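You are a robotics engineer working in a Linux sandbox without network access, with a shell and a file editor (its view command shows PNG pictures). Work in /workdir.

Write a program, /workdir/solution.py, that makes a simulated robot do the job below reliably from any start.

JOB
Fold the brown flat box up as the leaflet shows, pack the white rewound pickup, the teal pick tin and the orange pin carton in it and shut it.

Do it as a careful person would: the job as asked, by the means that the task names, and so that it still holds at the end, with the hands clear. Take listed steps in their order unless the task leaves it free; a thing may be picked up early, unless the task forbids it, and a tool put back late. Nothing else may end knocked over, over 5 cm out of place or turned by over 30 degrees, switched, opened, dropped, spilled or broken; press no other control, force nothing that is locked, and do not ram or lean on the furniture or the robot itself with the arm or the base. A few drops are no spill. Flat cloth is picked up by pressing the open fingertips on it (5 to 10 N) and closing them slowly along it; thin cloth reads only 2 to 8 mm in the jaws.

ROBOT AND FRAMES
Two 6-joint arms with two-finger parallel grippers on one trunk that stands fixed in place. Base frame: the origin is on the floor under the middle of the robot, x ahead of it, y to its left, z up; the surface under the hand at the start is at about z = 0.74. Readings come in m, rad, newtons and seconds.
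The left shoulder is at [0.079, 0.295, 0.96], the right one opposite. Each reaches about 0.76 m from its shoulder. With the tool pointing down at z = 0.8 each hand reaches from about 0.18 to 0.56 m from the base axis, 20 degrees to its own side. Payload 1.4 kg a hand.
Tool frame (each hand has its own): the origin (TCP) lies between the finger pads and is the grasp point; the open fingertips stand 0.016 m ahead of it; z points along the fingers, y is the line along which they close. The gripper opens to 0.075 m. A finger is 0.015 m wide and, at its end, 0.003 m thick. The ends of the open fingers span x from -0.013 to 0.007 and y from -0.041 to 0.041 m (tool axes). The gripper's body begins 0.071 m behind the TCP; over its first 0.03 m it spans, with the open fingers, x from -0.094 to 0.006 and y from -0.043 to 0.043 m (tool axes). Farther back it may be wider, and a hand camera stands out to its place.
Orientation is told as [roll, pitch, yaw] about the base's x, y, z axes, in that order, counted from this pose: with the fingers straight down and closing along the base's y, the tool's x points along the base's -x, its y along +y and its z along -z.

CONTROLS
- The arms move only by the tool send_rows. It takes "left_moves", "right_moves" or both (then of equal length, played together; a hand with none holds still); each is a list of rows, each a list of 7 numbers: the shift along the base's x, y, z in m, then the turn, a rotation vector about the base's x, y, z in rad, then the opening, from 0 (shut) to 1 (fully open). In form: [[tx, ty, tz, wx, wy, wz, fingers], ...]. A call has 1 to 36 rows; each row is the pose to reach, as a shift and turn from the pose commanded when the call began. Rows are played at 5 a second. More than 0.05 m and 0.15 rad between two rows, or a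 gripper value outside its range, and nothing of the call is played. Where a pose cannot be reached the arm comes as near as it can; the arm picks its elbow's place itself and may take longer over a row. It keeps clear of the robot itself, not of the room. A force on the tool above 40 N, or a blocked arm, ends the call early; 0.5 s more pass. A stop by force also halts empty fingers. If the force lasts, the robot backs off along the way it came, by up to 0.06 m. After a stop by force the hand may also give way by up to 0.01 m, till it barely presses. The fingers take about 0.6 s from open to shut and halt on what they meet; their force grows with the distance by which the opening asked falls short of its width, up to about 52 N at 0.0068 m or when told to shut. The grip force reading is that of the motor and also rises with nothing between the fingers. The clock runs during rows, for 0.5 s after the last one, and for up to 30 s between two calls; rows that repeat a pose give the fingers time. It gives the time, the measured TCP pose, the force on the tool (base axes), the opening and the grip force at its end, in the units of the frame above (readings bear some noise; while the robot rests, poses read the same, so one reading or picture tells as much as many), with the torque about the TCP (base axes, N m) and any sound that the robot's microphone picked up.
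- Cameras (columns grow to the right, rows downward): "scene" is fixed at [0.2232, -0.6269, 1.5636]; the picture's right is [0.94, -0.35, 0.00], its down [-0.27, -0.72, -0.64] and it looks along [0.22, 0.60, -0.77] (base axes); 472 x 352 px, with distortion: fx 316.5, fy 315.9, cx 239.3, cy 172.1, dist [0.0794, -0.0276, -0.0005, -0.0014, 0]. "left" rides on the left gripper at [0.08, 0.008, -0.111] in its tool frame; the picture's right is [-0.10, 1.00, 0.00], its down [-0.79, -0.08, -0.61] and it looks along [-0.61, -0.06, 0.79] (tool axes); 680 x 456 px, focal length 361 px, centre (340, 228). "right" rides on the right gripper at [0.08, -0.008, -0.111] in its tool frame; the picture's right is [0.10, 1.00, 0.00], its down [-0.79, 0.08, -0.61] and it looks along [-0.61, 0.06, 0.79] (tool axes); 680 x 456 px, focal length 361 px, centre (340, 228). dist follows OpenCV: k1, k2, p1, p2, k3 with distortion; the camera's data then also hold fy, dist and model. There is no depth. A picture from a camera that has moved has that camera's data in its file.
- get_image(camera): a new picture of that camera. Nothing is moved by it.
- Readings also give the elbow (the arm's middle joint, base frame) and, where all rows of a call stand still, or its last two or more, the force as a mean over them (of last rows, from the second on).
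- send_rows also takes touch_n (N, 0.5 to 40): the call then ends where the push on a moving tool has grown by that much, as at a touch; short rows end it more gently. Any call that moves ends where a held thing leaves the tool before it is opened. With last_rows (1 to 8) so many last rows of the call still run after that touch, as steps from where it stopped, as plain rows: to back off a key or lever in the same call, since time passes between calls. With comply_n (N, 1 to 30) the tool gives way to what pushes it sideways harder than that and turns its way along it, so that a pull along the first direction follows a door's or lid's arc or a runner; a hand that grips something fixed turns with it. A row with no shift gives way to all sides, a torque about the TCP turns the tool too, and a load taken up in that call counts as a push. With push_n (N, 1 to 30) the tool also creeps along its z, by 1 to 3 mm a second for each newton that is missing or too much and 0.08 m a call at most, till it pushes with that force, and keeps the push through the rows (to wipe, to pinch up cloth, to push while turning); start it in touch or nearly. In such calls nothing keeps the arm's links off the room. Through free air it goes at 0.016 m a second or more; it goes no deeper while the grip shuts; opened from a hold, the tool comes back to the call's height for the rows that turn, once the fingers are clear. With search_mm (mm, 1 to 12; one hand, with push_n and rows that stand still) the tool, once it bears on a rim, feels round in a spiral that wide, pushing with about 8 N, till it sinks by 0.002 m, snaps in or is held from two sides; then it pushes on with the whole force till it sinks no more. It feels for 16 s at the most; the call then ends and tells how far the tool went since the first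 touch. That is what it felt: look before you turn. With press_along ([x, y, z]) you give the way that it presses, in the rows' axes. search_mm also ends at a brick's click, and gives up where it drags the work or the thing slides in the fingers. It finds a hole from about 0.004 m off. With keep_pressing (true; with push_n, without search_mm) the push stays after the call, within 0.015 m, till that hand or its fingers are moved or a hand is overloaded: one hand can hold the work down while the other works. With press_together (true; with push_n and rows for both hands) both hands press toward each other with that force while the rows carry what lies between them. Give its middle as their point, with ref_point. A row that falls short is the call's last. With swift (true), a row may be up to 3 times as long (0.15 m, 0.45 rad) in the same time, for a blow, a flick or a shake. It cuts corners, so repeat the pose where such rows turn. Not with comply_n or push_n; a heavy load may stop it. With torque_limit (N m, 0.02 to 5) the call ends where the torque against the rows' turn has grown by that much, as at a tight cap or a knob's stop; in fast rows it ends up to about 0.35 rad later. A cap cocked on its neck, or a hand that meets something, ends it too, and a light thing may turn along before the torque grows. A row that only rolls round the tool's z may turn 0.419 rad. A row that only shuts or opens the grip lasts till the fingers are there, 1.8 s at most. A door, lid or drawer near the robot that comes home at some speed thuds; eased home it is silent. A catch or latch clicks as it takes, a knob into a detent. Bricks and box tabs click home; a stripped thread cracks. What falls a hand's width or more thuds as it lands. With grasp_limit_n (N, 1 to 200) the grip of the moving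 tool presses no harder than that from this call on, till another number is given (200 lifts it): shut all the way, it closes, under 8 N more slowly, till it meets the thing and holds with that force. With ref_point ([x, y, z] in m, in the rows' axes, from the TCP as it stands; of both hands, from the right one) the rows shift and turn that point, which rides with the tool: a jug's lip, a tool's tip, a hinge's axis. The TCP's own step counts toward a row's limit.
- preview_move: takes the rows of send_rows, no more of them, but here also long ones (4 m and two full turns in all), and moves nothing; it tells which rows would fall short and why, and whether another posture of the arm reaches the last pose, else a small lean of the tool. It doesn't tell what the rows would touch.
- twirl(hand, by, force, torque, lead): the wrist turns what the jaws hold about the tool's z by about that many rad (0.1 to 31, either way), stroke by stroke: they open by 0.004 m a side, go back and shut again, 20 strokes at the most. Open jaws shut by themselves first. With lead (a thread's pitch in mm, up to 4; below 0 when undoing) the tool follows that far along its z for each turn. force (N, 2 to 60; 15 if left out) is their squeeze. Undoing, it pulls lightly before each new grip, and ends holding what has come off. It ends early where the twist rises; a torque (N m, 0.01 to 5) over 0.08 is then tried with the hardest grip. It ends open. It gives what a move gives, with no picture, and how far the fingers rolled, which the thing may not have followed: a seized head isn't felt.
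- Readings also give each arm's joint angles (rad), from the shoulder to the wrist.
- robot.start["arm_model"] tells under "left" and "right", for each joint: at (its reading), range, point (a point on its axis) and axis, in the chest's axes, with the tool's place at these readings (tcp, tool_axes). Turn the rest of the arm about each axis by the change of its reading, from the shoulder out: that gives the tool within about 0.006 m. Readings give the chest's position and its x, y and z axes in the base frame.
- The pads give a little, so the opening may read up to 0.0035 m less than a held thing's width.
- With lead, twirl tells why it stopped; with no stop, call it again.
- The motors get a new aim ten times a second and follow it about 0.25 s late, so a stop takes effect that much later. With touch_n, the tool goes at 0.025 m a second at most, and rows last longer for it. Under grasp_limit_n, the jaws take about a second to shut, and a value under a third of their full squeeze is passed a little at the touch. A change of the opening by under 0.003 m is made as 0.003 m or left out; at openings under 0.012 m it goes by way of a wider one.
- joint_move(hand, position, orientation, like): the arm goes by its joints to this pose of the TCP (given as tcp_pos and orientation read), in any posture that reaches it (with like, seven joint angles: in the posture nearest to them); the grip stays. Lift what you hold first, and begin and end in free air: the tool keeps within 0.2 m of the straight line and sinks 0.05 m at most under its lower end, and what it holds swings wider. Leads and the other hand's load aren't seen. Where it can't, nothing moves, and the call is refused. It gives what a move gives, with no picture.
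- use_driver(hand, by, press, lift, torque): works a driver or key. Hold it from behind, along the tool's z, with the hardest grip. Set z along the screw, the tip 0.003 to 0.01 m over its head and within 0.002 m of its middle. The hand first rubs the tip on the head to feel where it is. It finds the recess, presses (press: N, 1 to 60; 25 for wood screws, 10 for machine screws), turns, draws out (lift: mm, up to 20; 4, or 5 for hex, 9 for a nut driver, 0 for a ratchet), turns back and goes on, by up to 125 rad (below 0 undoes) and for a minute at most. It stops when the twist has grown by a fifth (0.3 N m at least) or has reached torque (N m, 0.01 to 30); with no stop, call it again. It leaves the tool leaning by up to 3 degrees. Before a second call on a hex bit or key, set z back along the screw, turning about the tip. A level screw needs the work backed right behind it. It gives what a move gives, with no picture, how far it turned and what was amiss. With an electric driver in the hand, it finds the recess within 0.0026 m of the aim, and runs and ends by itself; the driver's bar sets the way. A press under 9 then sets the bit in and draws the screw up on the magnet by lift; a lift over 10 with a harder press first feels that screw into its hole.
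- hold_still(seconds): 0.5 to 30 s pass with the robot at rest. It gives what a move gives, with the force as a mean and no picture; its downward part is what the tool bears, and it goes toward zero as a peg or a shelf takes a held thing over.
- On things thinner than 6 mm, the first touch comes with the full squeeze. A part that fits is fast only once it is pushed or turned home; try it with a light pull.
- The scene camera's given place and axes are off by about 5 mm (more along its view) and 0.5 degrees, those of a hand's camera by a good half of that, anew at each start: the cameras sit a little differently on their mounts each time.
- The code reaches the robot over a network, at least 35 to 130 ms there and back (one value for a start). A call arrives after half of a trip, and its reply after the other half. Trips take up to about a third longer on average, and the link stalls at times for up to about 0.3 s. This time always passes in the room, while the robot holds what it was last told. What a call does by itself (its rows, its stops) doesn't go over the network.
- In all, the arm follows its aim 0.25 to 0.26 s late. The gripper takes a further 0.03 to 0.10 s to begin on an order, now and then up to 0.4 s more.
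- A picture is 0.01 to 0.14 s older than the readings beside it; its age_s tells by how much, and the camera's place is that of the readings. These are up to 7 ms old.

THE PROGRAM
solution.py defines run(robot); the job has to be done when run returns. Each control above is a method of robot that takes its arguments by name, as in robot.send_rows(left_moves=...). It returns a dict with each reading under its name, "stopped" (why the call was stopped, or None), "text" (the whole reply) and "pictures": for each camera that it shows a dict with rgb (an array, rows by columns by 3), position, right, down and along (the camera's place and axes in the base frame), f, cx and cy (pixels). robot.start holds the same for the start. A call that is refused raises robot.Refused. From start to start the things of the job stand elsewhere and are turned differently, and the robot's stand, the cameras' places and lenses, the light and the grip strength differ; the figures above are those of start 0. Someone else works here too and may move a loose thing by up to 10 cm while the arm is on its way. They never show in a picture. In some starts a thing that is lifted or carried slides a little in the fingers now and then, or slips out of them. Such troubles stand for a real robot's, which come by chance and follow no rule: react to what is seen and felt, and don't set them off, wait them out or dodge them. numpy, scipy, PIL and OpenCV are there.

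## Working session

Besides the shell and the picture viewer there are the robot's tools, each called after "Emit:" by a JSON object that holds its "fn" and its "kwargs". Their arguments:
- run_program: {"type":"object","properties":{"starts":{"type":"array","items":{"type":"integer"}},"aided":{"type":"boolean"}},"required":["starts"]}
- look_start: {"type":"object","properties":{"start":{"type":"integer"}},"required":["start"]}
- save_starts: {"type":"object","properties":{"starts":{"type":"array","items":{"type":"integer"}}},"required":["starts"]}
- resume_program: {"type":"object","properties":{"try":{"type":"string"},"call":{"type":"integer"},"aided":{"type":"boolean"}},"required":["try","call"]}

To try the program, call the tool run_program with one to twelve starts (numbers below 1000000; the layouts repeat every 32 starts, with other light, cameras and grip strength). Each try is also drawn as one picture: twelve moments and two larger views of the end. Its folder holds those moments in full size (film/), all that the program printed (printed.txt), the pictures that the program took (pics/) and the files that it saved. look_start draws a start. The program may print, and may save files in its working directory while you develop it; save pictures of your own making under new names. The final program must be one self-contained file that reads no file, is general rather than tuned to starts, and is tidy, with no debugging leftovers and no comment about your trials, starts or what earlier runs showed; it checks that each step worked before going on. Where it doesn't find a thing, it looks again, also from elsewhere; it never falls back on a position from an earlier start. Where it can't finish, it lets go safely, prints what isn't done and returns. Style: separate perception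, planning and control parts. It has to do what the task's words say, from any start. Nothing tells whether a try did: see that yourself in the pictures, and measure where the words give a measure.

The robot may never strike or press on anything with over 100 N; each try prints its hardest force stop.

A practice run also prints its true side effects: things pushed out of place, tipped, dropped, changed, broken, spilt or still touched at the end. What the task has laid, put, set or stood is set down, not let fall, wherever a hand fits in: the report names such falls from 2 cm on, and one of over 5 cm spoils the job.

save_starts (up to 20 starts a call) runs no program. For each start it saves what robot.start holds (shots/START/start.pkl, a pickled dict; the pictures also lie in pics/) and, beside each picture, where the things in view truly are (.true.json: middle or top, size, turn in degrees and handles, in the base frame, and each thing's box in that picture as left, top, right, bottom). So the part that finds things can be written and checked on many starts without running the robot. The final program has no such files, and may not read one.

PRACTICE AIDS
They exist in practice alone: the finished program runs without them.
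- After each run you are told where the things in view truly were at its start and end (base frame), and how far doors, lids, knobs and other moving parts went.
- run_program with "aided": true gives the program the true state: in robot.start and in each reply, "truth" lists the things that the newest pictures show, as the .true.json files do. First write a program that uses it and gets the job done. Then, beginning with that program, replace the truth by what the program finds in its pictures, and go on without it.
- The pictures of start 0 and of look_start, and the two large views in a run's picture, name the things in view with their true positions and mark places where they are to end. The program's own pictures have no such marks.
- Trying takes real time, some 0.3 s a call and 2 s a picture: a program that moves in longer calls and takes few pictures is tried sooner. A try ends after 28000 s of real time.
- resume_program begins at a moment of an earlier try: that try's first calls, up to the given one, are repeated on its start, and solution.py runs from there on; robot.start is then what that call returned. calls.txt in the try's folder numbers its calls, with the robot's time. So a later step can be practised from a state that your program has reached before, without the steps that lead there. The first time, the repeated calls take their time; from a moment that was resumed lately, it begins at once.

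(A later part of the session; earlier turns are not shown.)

```bash
cd /workdir; ls; ls dev; wc -l dev/*.py; cat solution.py
```

```text
dev
dev_bak1
pics
runs
shots
solution.py
start0
tmp
__pycache__
ba.py
base.py
cal1.py
clear.py
col.py
fake.py
flat.py
g1.py
h.py
k1.py
lg.py
m0.py
m1.py
m2.py
mont.py
p0_geo.py
p1_vis.py
p2_ctl.py
p3_job.py
p4_run.py
r1.py
stiff.py
synth.py
t_find.py
top.py
trace.py
zoom.py
    29 dev/ba.py
    65 dev/base.py
    22 dev/cal1.py
    27 dev/clear.py
    14 dev/col.py
    52 dev/fake.py
    66 dev/flat.py
    17 dev/g1.py
    77 dev/h.py
    13 dev/k1.py
     6 dev/lg.py
    21 dev/m0.py
     9 dev/m1.py
    15 dev/m2.py
    11 dev/mont.py
   263 dev/p0_geo.py
   338 dev/p1_vis.py
   235 dev/p2_ctl.py
   523 dev/p3_job.py
   398 dev/p4_run.py
    16 dev/r1.py
    29 dev/stiff.py
    12 dev/synth.py
    15 dev/t_find.py
    19 dev/top.py
     9 dev/trace.py
     8 dev/zoom.py
  2309 total
import sys; sys.path.insert(0,'/workdir/dev')
from h import *
@main
def run(robot):
    j=devjob(robot); j.survey(); j.ck('cal')
```

```bash
cd /workdir/dev; cat p0_geo.py p1_vis.py
```

```text
"""Folds a flat mailer box, packs three small things in it and shuts it."""
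import re
from functools import lru_cache
from itertools import product

import cv2
import numpy as np
from scipy.ndimage import distance_transform_edt, map_coordinates
from scipy.optimize import least_squares
from scipy.spatial import cKDTree
from scipy.spatial.transform import Rotation

# ============================================================================
# Geometry: poses, the box, the hand and the arm
# ============================================================================

MM = 0.001
DEG = np.pi / 180
TABLE_Z = 0.74
CARD = 3 * MM
X, Y, Z = np.eye(3)
TOOL_DOWN = np.diag([-1.0, 1.0, -1.0])
HANDS = ("left", "right")


def turn(vector):
    """The matrix of a rotation vector."""
    return cv2.Rodrigues(np.asarray(vector, float).reshape(3, 1))[0]


def turn_vector(matrix):
    return Rotation.from_matrix(matrix).as_rotvec()


def pose(position=(0, 0, 0), rotation=None):
    result = np.eye(4)
    result[:3, 3] = position
    if rotation is not None:
        result[:3, :3] = rotation
    return result


def inverse(frame):
    return pose(-frame[:3, :3].T @ frame[:3, 3], frame[:3, :3].T)


def apply(frame, points):
    return np.asarray(points, float) @ frame[:3, :3].T + frame[:3, 3]


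def about(point, vector):
    """The motion that turns by a rotation vector about a point."""
    rotation = turn(vector)
    return pose(np.asarray(point) - rotation @ point, rotation)


def blend(first, second, share):
    swing = turn_vector(second[:3, :3] @ first[:3, :3].T)
    return pose(first[:3, 3] + share * (second[:3, 3] - first[:3, 3]), turn(share * swing) @ first[:3, :3])


def on_table(x, y, yaw):
    return pose((x, y, TABLE_Z), turn(yaw * Z))


def yaw_of(frame):
    return np.arctan2(frame[1, 0], frame[0, 0])


def wrap(angle, period=2 * np.pi):
    return (angle + period / 2) % period - period / 2


def unit(vector):
    return vector / np.linalg.norm(vector, axis=-1, keepdims=True)


def dot(first, second):
    return np.sum(first * second, -1)


class Panel:
    """One stiff piece of the blank, in the flat blank's frame (mm).

    The frame lies on the table under the middle of the box's floor: x runs to
    the right along the long walls and y toward the lid.
    """

    def __init__(self, parent, hinge, axis, outline, creases):
        self.parent = parent
        self.hinge = np.array([*hinge, 1.5]) * MM
        self.axis = np.array(axis, float)
        self.outline = np.array(outline, float) * MM
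        self.creases = creases


def make_panels():
    def both_halves(half):
        return half + [(-x, y) for x, y in half[::-1]]

    panels = {
        "floor": Panel(None, (0, 0), X, both_halves([(96.5, -56.6), (96.5, 56.6)]), (0, 1, 2, 3)),
        "front": Panel("floor", (0, -56.6), -X, both_halves([(98, -99.7), (98, -56.6)]), (1, 3)),
        "top": Panel("front", (0, -99.7), -X, both_halves([(94, -106.5), (94.3, -99.7)]), (1, 3)),
        "inner": Panel("top", (0, -106.5), -X, both_halves(
            [(36, -147.7), (38, -150.7), (69, -150.7), (71, -147.7), (91, -147.7), (94, -106.5)]), (5,)),
        "back": Panel("floor", (0, 56.6), X, both_halves([(96.5, 56.6), (96.5, 99.8)]), (1, 3)),
        "lid": Panel("back", (0, 99.8), X, both_halves([(92, 99.8), (92, 202.6)]), (0, 1, 2, 3)),
        "flap": Panel("lid", (0, 202.6), X, both_halves([(88, 202.6), (76, 238.2)]), (3,)),
    }
    for name, s in (("right", 1), ("left", -1)):
        def sided(outline, s=s):
            return [(s * x, y) for x, y in outline]

        panels[name + " side"] = Panel("floor", (s * 96.5, 0), -s * Y, sided(
            [(96.5, -53), (139.9, -53), (139.9, 53), (96.5, 53)]), (0, 2, 3))
        panels[name + " front ear"] = Panel(name + " side", (0, -53), -X, sided(
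            [(100, -53), (100, -109.1), (128.1, -109.1), (138, -89.4), (138, -53)]), (4,))
        panels[name + " back ear"] = Panel(name + " side", (0, 53), X, sided(
            [(99.6, 53), (99.6, 104.1), (128.1, 104.1), (138, 84.1), (138, 53)]), (4,))
        panels[name + " wing"] = Panel("lid", (s * 92, 0), -s * Y, sided(
            [(92, 107.9), (100.5, 109.6), (109.7, 116.1), (119.1, 129.2), (127.5, 145.4), (127.5, 183.1),
             (92, 196.8)]), (6,))
    return panels


PANELS = make_panels()
SLOTS = [np.array([(s * 35, -52.5), (s * 72, -52.5), (s * 72, -47.1), (s * 35, -47.1)]) * MM for s in (1, -1)]


def panel_frames(angles):
    """For each panel, the motion from its place in the flat blank to its folded place."""
    frames = {}
    for name, panel in PANELS.items():
        fold = about(panel.hinge, panel.axis * angles.get(name, 0.0))
        frames[name] = frames[panel.parent] @ fold if panel.parent else fold
    return frames


class Item:
    """A thing to pack, as a prism (mm): its outline, and the heights between which it shows its colour."""

    def __init__(self, length, width, rounding, coloured):
        angles = np.arange(0.5, 24) * np.pi / 12
        rim = np.c_[np.cos(angles), np.sin(angles)]
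        self.length, self.width, self.rounding = length, width, rounding
        self.outline = (np.sign(rim) * [length / 2 - rounding, width / 2 - rounding] + rounding * rim) * MM
        self.coloured = np.concatenate([np.c_[self.outline, np.full(24, height * MM)] for height in coloured])

    def surface(self):
        points = block((-self.length / 2, -self.width / 2, 0), (self.length / 2, self.width / 2, 17), 4)
        return points[self.distance(points) < 0.5 * MM]

    def distance(self, points):
        """From its outline, for points in its own frame."""
        beyond = np.abs(points[..., :2]) - (np.array([self.length, self.width]) / 2 - self.rounding) * MM
        return np.linalg.norm(np.maximum(beyond, 0), axis=-1) + np.minimum(beyond.max(-1), 0) - self.rounding * MM


ITEMS = {"pickup": Item(70, 18, 9, (13, 16)), "tin": Item(48, 48, 24, (10, 16)), "carton": Item(50, 34, 0, (0, 17))}


def finger_edges(width=0.0):
    """Points along the long edges of both fingers, in the tool's frame."""
    z = np.arange(16.0, -50.0, -1.0)
    slanted = np.interp(z, [-50, -45, -35, -20, 0, 16], [-98, -75, -52, -36, -17, -4])
    thickness = np.interp(z, [-60, -30, -10, 0, 16], [27, 14, 7, 5, 2.5])
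    return np.concatenate([np.c_[x, side * (y * MM + width / 2) / MM, z] * MM for side in (-1, 1)
                           for x in (slanted, 0 * z + 7) for y in (0 * z, thickness)])


def block(low, high, spacing):
    """Points all over the faces of a block (mm)."""
    axes = [np.linspace(a, b, max(2, int((b - a) / spacing) + 1)) for a, b in zip(low, high)]
    points = np.stack(np.meshgrid(*axes), -1).reshape(-1, 3)
    return points[((points == low) | (points == high)).any(1)] * MM


GRIPPER_BODY = block((-94, -55, -101), (6, 55, -71), 10)
WRIST_AND_CAMERA = np.r_[block((-74, -30, -260), (-14, 30, -101), 12), block((-14, -15, -150), (80, 15, -125), 12),
                         apply(pose((0.08, 0, -0.111), turn(-0.66 * Y)), block((-21, -29, -23), (21, 29, 3), 8))]


def hand_points(width):
    """Points all over a hand, in the tool's frame."""
    half = width / MM / 2 + 27
    return np.r_[finger_edges(width)[::3], block((-98, -half, -71), (7, half, -50), 10), GRIPPER_BODY, WRIST_AND_CAMERA]


def within(outline, points):
    """Which points lie inside a convex outline."""
    hull = cv2.convexHull(np.float32(outline / MM))[:, 0] * MM
    sides, offsets = np.roll(hull, -1, 0) - hull, points[:, None, :2] - hull
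    return (sides[:, 0] * offsets[..., 1] - sides[:, 1] * offsets[..., 0] >= 0).all(1)


def outer_gap(name, frame, points):
    """The least distance of the points over a panel from its outer face."""
    local = apply(inverse(frame), points)
    over = within(PANELS[name].outline, local)
    return -local[over, 2].max() if over.any() else np.inf


class Chain:
    """Forward and inverse kinematics of one arm, as its motors reckon them."""

    JOINTS = [0, 1, 3, 4, 5, 6]

    def __init__(self, start, hand):
        model = start["arm_model"][hand]
        chest = np.array(start["chest position"])
        self.home = np.array(model["at"])[self.JOINTS]
        self.limits = np.array(model["range"])[self.JOINTS]
        self.points = np.array(model["point"])[self.JOINTS] + chest
        self.axes = unit(np.array(model["axis"])[self.JOINTS])
        self.tool = pose(np.array(model["tcp"]) + chest,
                         Rotation.from_matrix(np.array(model["tool_axes"]).T).as_matrix())

    def links(self, joints):
        """The tool's pose and a point and the direction of each joint's axis."""
        frame, points, axes = np.eye(4), [], []
        for point, axis, change in zip(self.points, self.axes, joints - self.home):
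            points.append(apply(frame, point))
            axes.append(frame[:3, :3] @ axis)
            frame = frame @ about(point, axis * change)
        return frame @ self.tool, np.array(points), np.array(axes)

    def forward(self, joints):
        return self.links(joints)[0]

    def solve(self, goal, joints):
        """The joint angles nearest to the goal, and by how much they miss it."""
        for _ in range(30):
            tool, points, axes = self.links(joints)
            error = np.r_[goal[:3, 3] - tool[:3, 3], 0.2 * turn_vector(goal[:3, :3] @ tool[:3, :3].T)]
            if np.abs(error).max() < 2e-5:
                break
            jacobian = np.vstack([np.cross(axes, tool[:3, 3] - points).T, 0.2 * axes.T])
            step = np.linalg.solve(jacobian.T @ jacobian + 1e-5 * np.eye(6), jacobian.T @ error)
            joints = np.clip(joints + step * min(1.0, 0.4 / np.abs(step).max()), *self.limits.T)
        return joints, np.linalg.norm(error)

    def margin(self, joints):
        return np.minimum(joints - self.limits[:, 0], self.limits[:, 1] - joints).min()

    def slack(self, tools):
        """For many poses of the tool, about how far (m) each is from the end of the reach and from the chest."""
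        across, fingers, place = tools[..., :3, 0], tools[..., :3, 2], tools[..., :3, 3]
        wrist = place - 0.1663 * fingers - 0.044 * across - [*self.points[0, :2], self.points[1, 2]]
        outward = unit(wrist * [1, 1, 0])
        sideways = np.cross(Z, outward)
        link = unit(fingers - dot(fingers, sideways)[..., None] * sideways)
        span = wrist - 0.074 * link - 0.02 * outward
        length = np.linalg.norm(span, axis=-1)
        forearm = np.arctan2(dot(span, outward), span[..., 2]) + 0.24 + np.arccos(
            np.clip((length ** 2 - 0.0061) / (0.5044 * length), -1, 1))
        pitch = wrap(np.arctan2(dot(link, outward), link[..., 2]) - forearm)
        roll = np.arccos(np.clip(dot(across, np.cross(sideways, link)), -1, 1))
        return np.min([0.51 - length, 0.15 * (1.5 - np.abs(pitch)), 0.15 * (2.0 - roll),
                       (place - 0.044 * across - 0.084 * fingers)[..., 0] - 0.23 + np.maximum(place[..., 2] - 0.88, 0),
                       (place + 0.08 * across - 0.111 * fingers)[..., 0] - 0.155 + np.maximum(place[..., 2] - 0.85, 0)], 0)


from p0_geo import *  # DEV
# ============================================================================
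# Perception
# ============================================================================


class Shot:
    """A picture with its camera's pose in the base frame."""

    def __init__(self, picture, hand=None, joints=None):
        self.hand, self.joints = hand, joints
        axes = np.array([picture["right"], picture["down"], picture["along"]], float).T
        self.told = pose(picture["position"], Rotation.from_matrix(axes).as_matrix())
        self.camera = self.told
        self.focal = np.array([picture["f"], picture.get("fy", picture["f"])])
        self.centre = np.array([picture["cx"], picture["cy"]]) - 0.5
        self.distortion = picture.get("dist")
        self.rgb = cv2.GaussianBlur(np.asarray(picture["rgb"], np.float32), (0, 0), 0.7)
        self.light = self.rgb.mean(-1)
        logs = np.log(self.rgb + 4)
        self.warmth = logs[..., 0] - logs[..., 2]
        self.green = logs[..., 1] - (logs[..., 0] + logs[..., 2]) / 2
        self.hidden = np.zeros(self.light.shape, np.uint8)

    def hide_gripper(self, tool, width):
        """Marks the part of the picture that the camera's own gripper covers."""
        fingers = finger_edges(width)
        finger = np.r_[fingers[len(fingers) // 2:], np.array([(7, 27, -45), (7, 27, -71), (7, 0, -71)]) * MM + width / 2 * Y]
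        for part in (finger, finger * [1, -1, 1], GRIPPER_BODY):
            pixels = self.pixels(apply(inverse(self.told) @ tool, part))
            cv2.fillConvexPoly(self.hidden, cv2.convexHull(np.int32(np.clip(pixels, -2000, 2000))), 1)
        self.hidden = cv2.dilate(self.hidden, np.ones((11, 11), np.uint8))

    def tints(self):
        """Warmth, green and lightness, each against that of the grey mat."""
        grey = ((np.abs(self.warmth) < 0.27) & (np.abs(self.green) < 0.07) & (self.light > 70) & (self.light < 185)
                & (self.hidden == 0))
        warmth, green, light = (np.median(image[grey]) if grey.any() else usual
                                for image, usual in ((self.warmth, 0), (self.green, 0), (self.light, 120)))
        return self.warmth - warmth, self.green - green, self.light / light

    def on_level(self, pixel, height):
        """The point at a height that a pixel of an undistorted picture shows."""
        ray = self.camera[:3, :3] @ [*((pixel - self.centre) / self.focal), 1.0]
        return self.camera[:3, 3] + ray * (height - self.camera[2, 3]) / min(ray[2], -1e-3)

    def pixels(self, points):
        """Pixels of points given in the camera's frame."""
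        flat = points[..., :2] / np.maximum(points[..., 2:], 0.01)
        if self.distortion is not None:
            k1, k2, p1, p2, k3 = self.distortion
            a, b = np.clip(flat[..., 0], -1.1, 1.1), np.clip(flat[..., 1], -1.1, 1.1)
            r2 = a * a + b * b
            gain = 1 + k1 * r2 + k2 * r2 ** 2 + k3 * r2 ** 3
            flat = np.stack([a * gain + 2 * p1 * a * b + p2 * (r2 + 2 * a * a),
                             b * gain + p1 * (r2 + 2 * b * b) + 2 * p2 * a * b], -1)
        return flat * self.focal + self.centre

    def project(self, points):
        return self.pixels(apply(inverse(self.camera), points))

    def inside(self, pixels, border=1):
        height, width = self.light.shape
        return ((pixels[..., 0] >= border) & (pixels[..., 0] <= width - 1 - border)
                & (pixels[..., 1] >= border) & (pixels[..., 1] <= height - 1 - border))

    def card_evidence(self):
        """+1 where the picture shows card, -1 where it shows something else, 0 where the robot may hide it."""
        card = (self.warmth > 0.3) & (self.warmth < 0.95) & (self.green > 0.0) & (self.green < 0.25)
        return np.where((self.light < 55) | (self.hidden > 0), 0.0, np.where(card, 1.0, -1.0)).astype(np.float32)


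def sample(image, pixels):
    return map_coordinates(image, [pixels[..., 1], pixels[..., 0]], order=1, cval=0.0)


def box_template(angles, eye, cell, size):
    """What the box covers of the table as +1 with a rim of -1, for an eye given in the box's frame."""
    mask, frames = np.zeros((size, size), np.uint8), panel_frames(angles)
    for name, panel in PANELS.items():
        corners = apply(frames[name], np.c_[panel.outline, np.full(len(panel.outline), CARD)])
        shadow = eye + (corners - eye) * (eye[2] - CARD) / np.maximum(eye[2] - corners[:, 2:], 0.05)
        cv2.fillPoly(mask, [np.round((shadow[:, :2] / cell + size // 2) * 16).astype(np.int32)], 1, shift=4)
    width = 2 * int(round(0.016 / cell)) + 1
    kernel = cv2.getStructuringElement(cv2.MORPH_ELLIPSE, (width, width))
    rim = cv2.dilate(mask, kernel) - mask
    core = cv2.erode(mask, kernel)
    return mask - 0.6 * core.astype(np.float32) - rim


def search_box(shots, guess, angles, reach, turns, cell=0.004):
    """The box's pose by a template search on the table's plane, within a reach and some turns of a guess."""
    size, centre, yaws = 2 * int(0.28 / cell) + 1, guess[:2, 3], yaw_of(guess) + turns * DEG
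    steps = np.arange(-int(reach / cell) - size // 2, int(reach / cell) + size // 2 + 1) * cell
    xs, ys = np.meshgrid(centre[0] + steps, centre[1] + steps)
    ground = np.stack([xs, ys, np.full_like(xs, TABLE_Z + CARD)], -1)
    evidence = sum(sample(shot.card_evidence(), shot.project(ground)) for shot in shots)
    evidence = np.clip(evidence, -1, 1).astype(np.float32)
    template = box_template(angles, apply(inverse(guess), shots[0].camera[:3, 3]), cell, size).astype(np.float32)
    best = (-np.inf, None)
    for yaw in yaws:
        warp = cv2.getRotationMatrix2D((size // 2, size // 2), -yaw / DEG, 1.0)
        scores = cv2.matchTemplate(evidence, cv2.warpAffine(template, warp, (size, size)), cv2.TM_CCORR)
        row, column = np.unravel_index(scores.argmax(), scores.shape)
        if scores[row, column] > best[0]:
            place = row + size // 2, column + size // 2
            best = (scores[row, column], on_table(xs[place], ys[place], yaw))
    return best[1]


def rim_points(step=4 * MM):
    """Points along every panel's rim: the panel, the point and the outward direction."""
    names, points, normals = [], [], []
    loops = [(name, panel.outline, 1) for name, panel in PANELS.items()] + [("floor", slot, -1) for slot in SLOTS]
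    for name, loop, way in loops:
        ends = np.roll(loop, -1, 0)
        way *= np.sign(np.sum(loop[:, 0] * ends[:, 1] - loop[:, 1] * ends[:, 0]))
        for a, b in zip(loop, ends):
            length = np.linalg.norm(b - a)
            count = int((length - 4 * MM) / step)
            along = (b - a) / length
            for distance in 2 * MM + (np.arange(count) + 0.5) / max(count, 1) * (length - 4 * MM):
                names.append(name)
                points.append([*(a + distance * along), CARD / 2])
                normals.append([way * along[1], -way * along[0], 0])
    return np.array(names), np.array(points), np.array(normals)


RIM_NAMES, RIM_POINTS, RIM_NORMALS = rim_points()


def fold_points(frames, names, points):
    result = np.empty_like(points)
    for name in set(names):
        chosen = names == name
        result[chosen] = apply(frames[name], points[chosen])
    return result


def draw_box(shot, view, frames):
    """The box's silhouette, where view is the box's pose in the camera's frame."""
    mask = np.zeros(shot.light.shape, np.uint8)

    def corners(name, loop, height):
        points = apply(view @ frames[name], np.c_[loop, np.full(len(loop), height)])
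        return np.round(np.clip(shot.pixels(points), -4000, 4000) * 16).astype(np.int32)

    for name, panel in PANELS.items():
        low, high = corners(name, panel.outline, 0.0), corners(name, panel.outline, CARD)
        for face in (low, high):
            cv2.fillPoly(mask, [face], 1, shift=4)
        for i in range(len(low)):
            cv2.fillConvexPoly(mask, np.array([low[i - 1], low[i], high[i], high[i - 1]]), 1, shift=4)
        if name == "floor":
            for slot in SLOTS:
                cv2.fillPoly(mask, [corners(name, slot, CARD)], 0, shift=4)
    return mask


class Matches:
    """Where a picture shows the card's border near the silhouette of the box as believed."""

    def __init__(self, shot, view, angles, span):
        frames = panel_frames(angles)

        def pixels(points):
            return shot.pixels(apply(view, fold_points(frames, RIM_NAMES, points)))

        middle = pixels(RIM_POINTS)
        along = unit(pixels(RIM_POINTS + 1e-4 * np.cross(Z, RIM_NORMALS)) - middle + 1e-9)
        normal = np.c_[along[:, 1], -along[:, 0]]
        normal *= np.sign(np.sum(normal * (pixels(RIM_POINTS + 1e-4 * RIM_NORMALS) - middle), 1))[:, None]
        face = np.sign(np.sum(normal * (pixels(RIM_POINTS + 1e-4 * Z) - middle), 1))
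        points = RIM_POINTS + face[:, None] * Z * CARD / 2
        here = pixels(points)
        steps = np.arange(-span - 3, span + 3.01, 0.5)
        lines = here[:, None] + normal[:, None] * steps[:, None]
        depth = apply(view, fold_points(frames, RIM_NAMES, points))[:, 2]
        free = sample(draw_box(shot, view, frames).astype(np.float32), here + 2.5 * normal) < 0.1
        usable = free & shot.inside(lines).all(1) & (depth > 0.04) & (sample(shot.hidden, here) == 0)

        warmth, light = sample(shot.warmth, lines), sample(shot.light, lines)
        drop = warmth[:, :-6] - warmth[:, 6:]
        lit = np.minimum(light[:, :-6], light[:, 6:]) > 42
        weight = np.exp(-0.5 * (steps[3:-3] / (1.2 * span)) ** 2)
        index = np.clip((drop * lit * weight).argmax(1), 1, drop.shape[1] - 2)
        rows = np.arange(len(index))
        found = usable & lit[rows, index] & (drop[rows, index] > 0.15) & (warmth[rows, index] < 1.1)
        tint = sample(shot.rgb[..., 0] - shot.rgb[..., 2], lines)
        window = np.clip(index[:, None] + 3 + np.arange(-4, 5), 0, len(steps) - 1)
        fall = np.maximum(-np.diff(np.take_along_axis(tint, window, 1), axis=1), 0) ** 2 + 1e-9
        offset = steps[index + 3] + (fall @ (np.arange(-3.5, 4) * 0.5)) / fall.sum(1)

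        self.shot = shot
        self.expected = RIM_NAMES[usable & (light[:, len(steps) // 2] > 42)]
        self.names, self.points, self.normal = RIM_NAMES[found], points[found], normal[found]
        self.target = (here + normal * offset[:, None])[found]

    def errors(self, view, angles):
        points = fold_points(panel_frames(angles), self.names, self.points)
        return np.sum((self.shot.pixels(apply(view, points)) - self.target) * self.normal, 1)


def nudged(frame, change):
    """A frame turned and shifted in its own axes."""
    return frame @ pose(change[3:6], turn(change[:3]))


class BoxFit:
    """The box's pose and fold angles, fitted to its silhouette in one picture.

    spread holds the uncertainty of the turn and the shift in the box's axes; loose maps the folds that
    may have moved to their uncertainty.
    """

    def __init__(self, shot, box, angles, spread, loose=None, spans=(20, 14, 9, 6, 4, 3)):
        loose = loose or {}
        scale = np.r_[spread, list(loose.values())]
        view = inverse(shot.camera) @ box

        def state(x):
            change = x * scale
            bent = {name: angles.get(name, 0.0) + step for name, step in zip(loose, change[6:])}
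            return nudged(view, change), {**angles, **bent}

        x = np.zeros(len(scale))
        for span in spans:
            matches = Matches(shot, *state(x), span)
            soft = span / 6

            def residuals(x):
                errors = matches.errors(*state(x)) / soft
                return np.r_[np.sign(errors) * np.sqrt(np.log1p(errors ** 2)) * 0.7, x]

            solution = least_squares(residuals, x, max_nfev=15)
            x = solution.x
        self.shot = shot
        self.view, self.angles = state(x)
        self.box = shot.camera @ self.view
        self.information = (solution.jac.T @ solution.jac / np.outer(scale, scale))[:6, :6]
        self.agreeing = matches.names[np.abs(matches.errors(self.view, self.angles)) < 1.2]
        self.expected = matches.expected
        self.count = len(self.agreeing)
        self.share = self.count / max(len(self.expected), 1)


class Sighting:
    """An item's pose on the table, fitted to the outline of a patch of its colour."""

    DIRECTIONS = np.array([(np.cos(angle), np.sin(angle)) for angle in np.arange(24) * np.pi / 12])

    def __init__(self, shot, item, pixels, level):
        middle = shot.on_level(pixels.mean(0), level + item.coloured[:, 2].mean())
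        scale = np.linalg.norm(middle - shot.camera[:3, 3]) / shot.focal[0]
        reach = (pixels @ self.DIRECTIONS.T).max(0) + 0.5

        def placed(x):
            return pose((*(middle[:2] + 0.02 * x[:2]), level), turn(x[2] * Z))

        def residuals(x):
            errors = (shot.project(apply(placed(x), item.coloured)) @ self.DIRECTIONS.T).max(0) - reach
            return errors - np.clip(errors.mean(), -1.5, 1.5)

        yaw = min(np.arange(0, 180, 15) * DEG, key=lambda yaw: np.sum(residuals(np.array([0, 0, yaw])) ** 2))
        solution = least_squares(residuals, [0, 0, yaw], max_nfev=20)
        self.pose = placed(solution.x)
        self.doubt = (np.sqrt(np.mean(solution.fun ** 2)) + 0.5) * scale


def colour_masks(shot, name):
    """The pixels that surely have an item's colour, and masks that may each hold the whole of it."""
    warmth, green, light = shot.tints()
    if name == "pickup":
        white = (light > 1.42) & (np.abs(warmth) < 0.25) & (np.abs(green) < 0.08)
        return white, [white, white & (light > 1.6)]
    if name == "tin":
        teal = (warmth < -0.3) & (green > 0.17)
        return teal, [teal]
    red = (warmth / 2 - green > 0.33) & (light > 0.3)
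    return red & (warmth > 0.9), [red, (warmth > 0.45) | (light > 1.55)]


def sight(shot, name, level=TABLE_Z):
    """Every patch in a hand's picture that looks like an item and is seen whole."""
    sure, masks = colour_masks(shot, name)
    sightings = []
    for mask in masks:
        mask = cv2.morphologyEx(np.uint8(mask), cv2.MORPH_OPEN, np.ones((3, 3), np.uint8))
        mask = cv2.morphologyEx(mask, cv2.MORPH_CLOSE, np.ones((5, 5), np.uint8))
        for contour in cv2.findContours(mask, cv2.RETR_EXTERNAL, cv2.CHAIN_APPROX_NONE)[0]:
            pixels = contour[:, 0]
            whole = shot.inside(pixels, 3).all() and not shot.hidden[pixels[:, 1], pixels[:, 0]].any()
            if whole and 150 < cv2.contourArea(contour) < 40000:
                patch = cv2.fillPoly(np.zeros_like(mask), [contour], 1) > 0
                if sure[patch].mean() > 0.04:
                    sightings.append(Sighting(shot, ITEMS[name], pixels.astype(float), level))
    return [sighting for sighting in sightings if sighting.doubt < 2.2 * MM]


class Table:
    """Where the table bears more than the blank and the items, and where its near edge runs."""

    CELL = 4 * MM
    CORNER = np.array([0.0, -0.6])

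    def __init__(self, shots, box, items):
        xs, ys = np.meshgrid(np.arange(225), np.arange(300), indexing="ij")
        self.ground = ground = np.dstack([np.dstack([xs, ys]) * self.CELL + self.CORNER, np.full(xs.shape, TABLE_Z)])
        bare, seen = np.zeros((2, *xs.shape))
        for shot in shots:
            warmth, green, light = shot.tints()
            mat = (np.abs(warmth) < 0.15) & (np.abs(green) < 0.06) & (light > 0.55) & (light < 1.3)
            pixels = shot.project(ground)
            shown = sample(np.float32(shot.hidden == 0), pixels) * (apply(inverse(shot.camera), ground)[..., 2] > 0.05)
            bare += shown * sample(np.float32(mat), pixels)
            seen += shown
        blank = np.zeros(xs.shape, np.uint8)
        for panel in PANELS.values():
            cv2.fillPoly(blank, [self.cells(apply(box, np.c_[panel.outline, panel.outline[:, 0] * 0]))[:, ::-1]], 1)
        blank = cv2.dilate(blank, np.ones((5, 5), np.uint8)) > 0
        free = cv2.morphologyEx(np.uint8((bare > 0.45 * seen + 0.1) | blank), cv2.MORPH_OPEN, np.ones((5, 5), np.uint8))
        labels = cv2.connectedComponents(free, connectivity=4)[1]
        free = labels == labels[tuple(self.cells(box[:3, 3]))]
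        mat = free & ~blank
        columns = mat.any(0) & (np.abs(ground[0, :, 1] - box[1, 3]) < 0.3)
        self.edge = self.CORNER[0] + np.percentile(mat.argmax(0)[columns], 30) * self.CELL
        rows = mat.any(1) & (np.abs(ground[:, 0, 0] - self.edge - 0.2) < 0.15)
        left_edge = ground[0, -1, 1] - np.median(mat[:, ::-1].argmax(1)[rows]) * self.CELL
        free |= np.abs(ground[..., 1] - left_edge - 0.035) < 0.05
        for name, place in items.items():
            free |= ITEMS[name].distance(apply(inverse(place), ground)) < 16 * MM
        taken = np.uint8(~free & (ground[..., 0] > self.edge + 0.02))
        self.taken = cv2.morphologyEx(taken, cv2.MORPH_OPEN, np.ones((3, 3), np.uint8)) > 0

    def cells(self, points):
        return np.clip(np.round((points[..., :2] - self.CORNER) / self.CELL), 0, (224, 299)).astype(np.int32)
```

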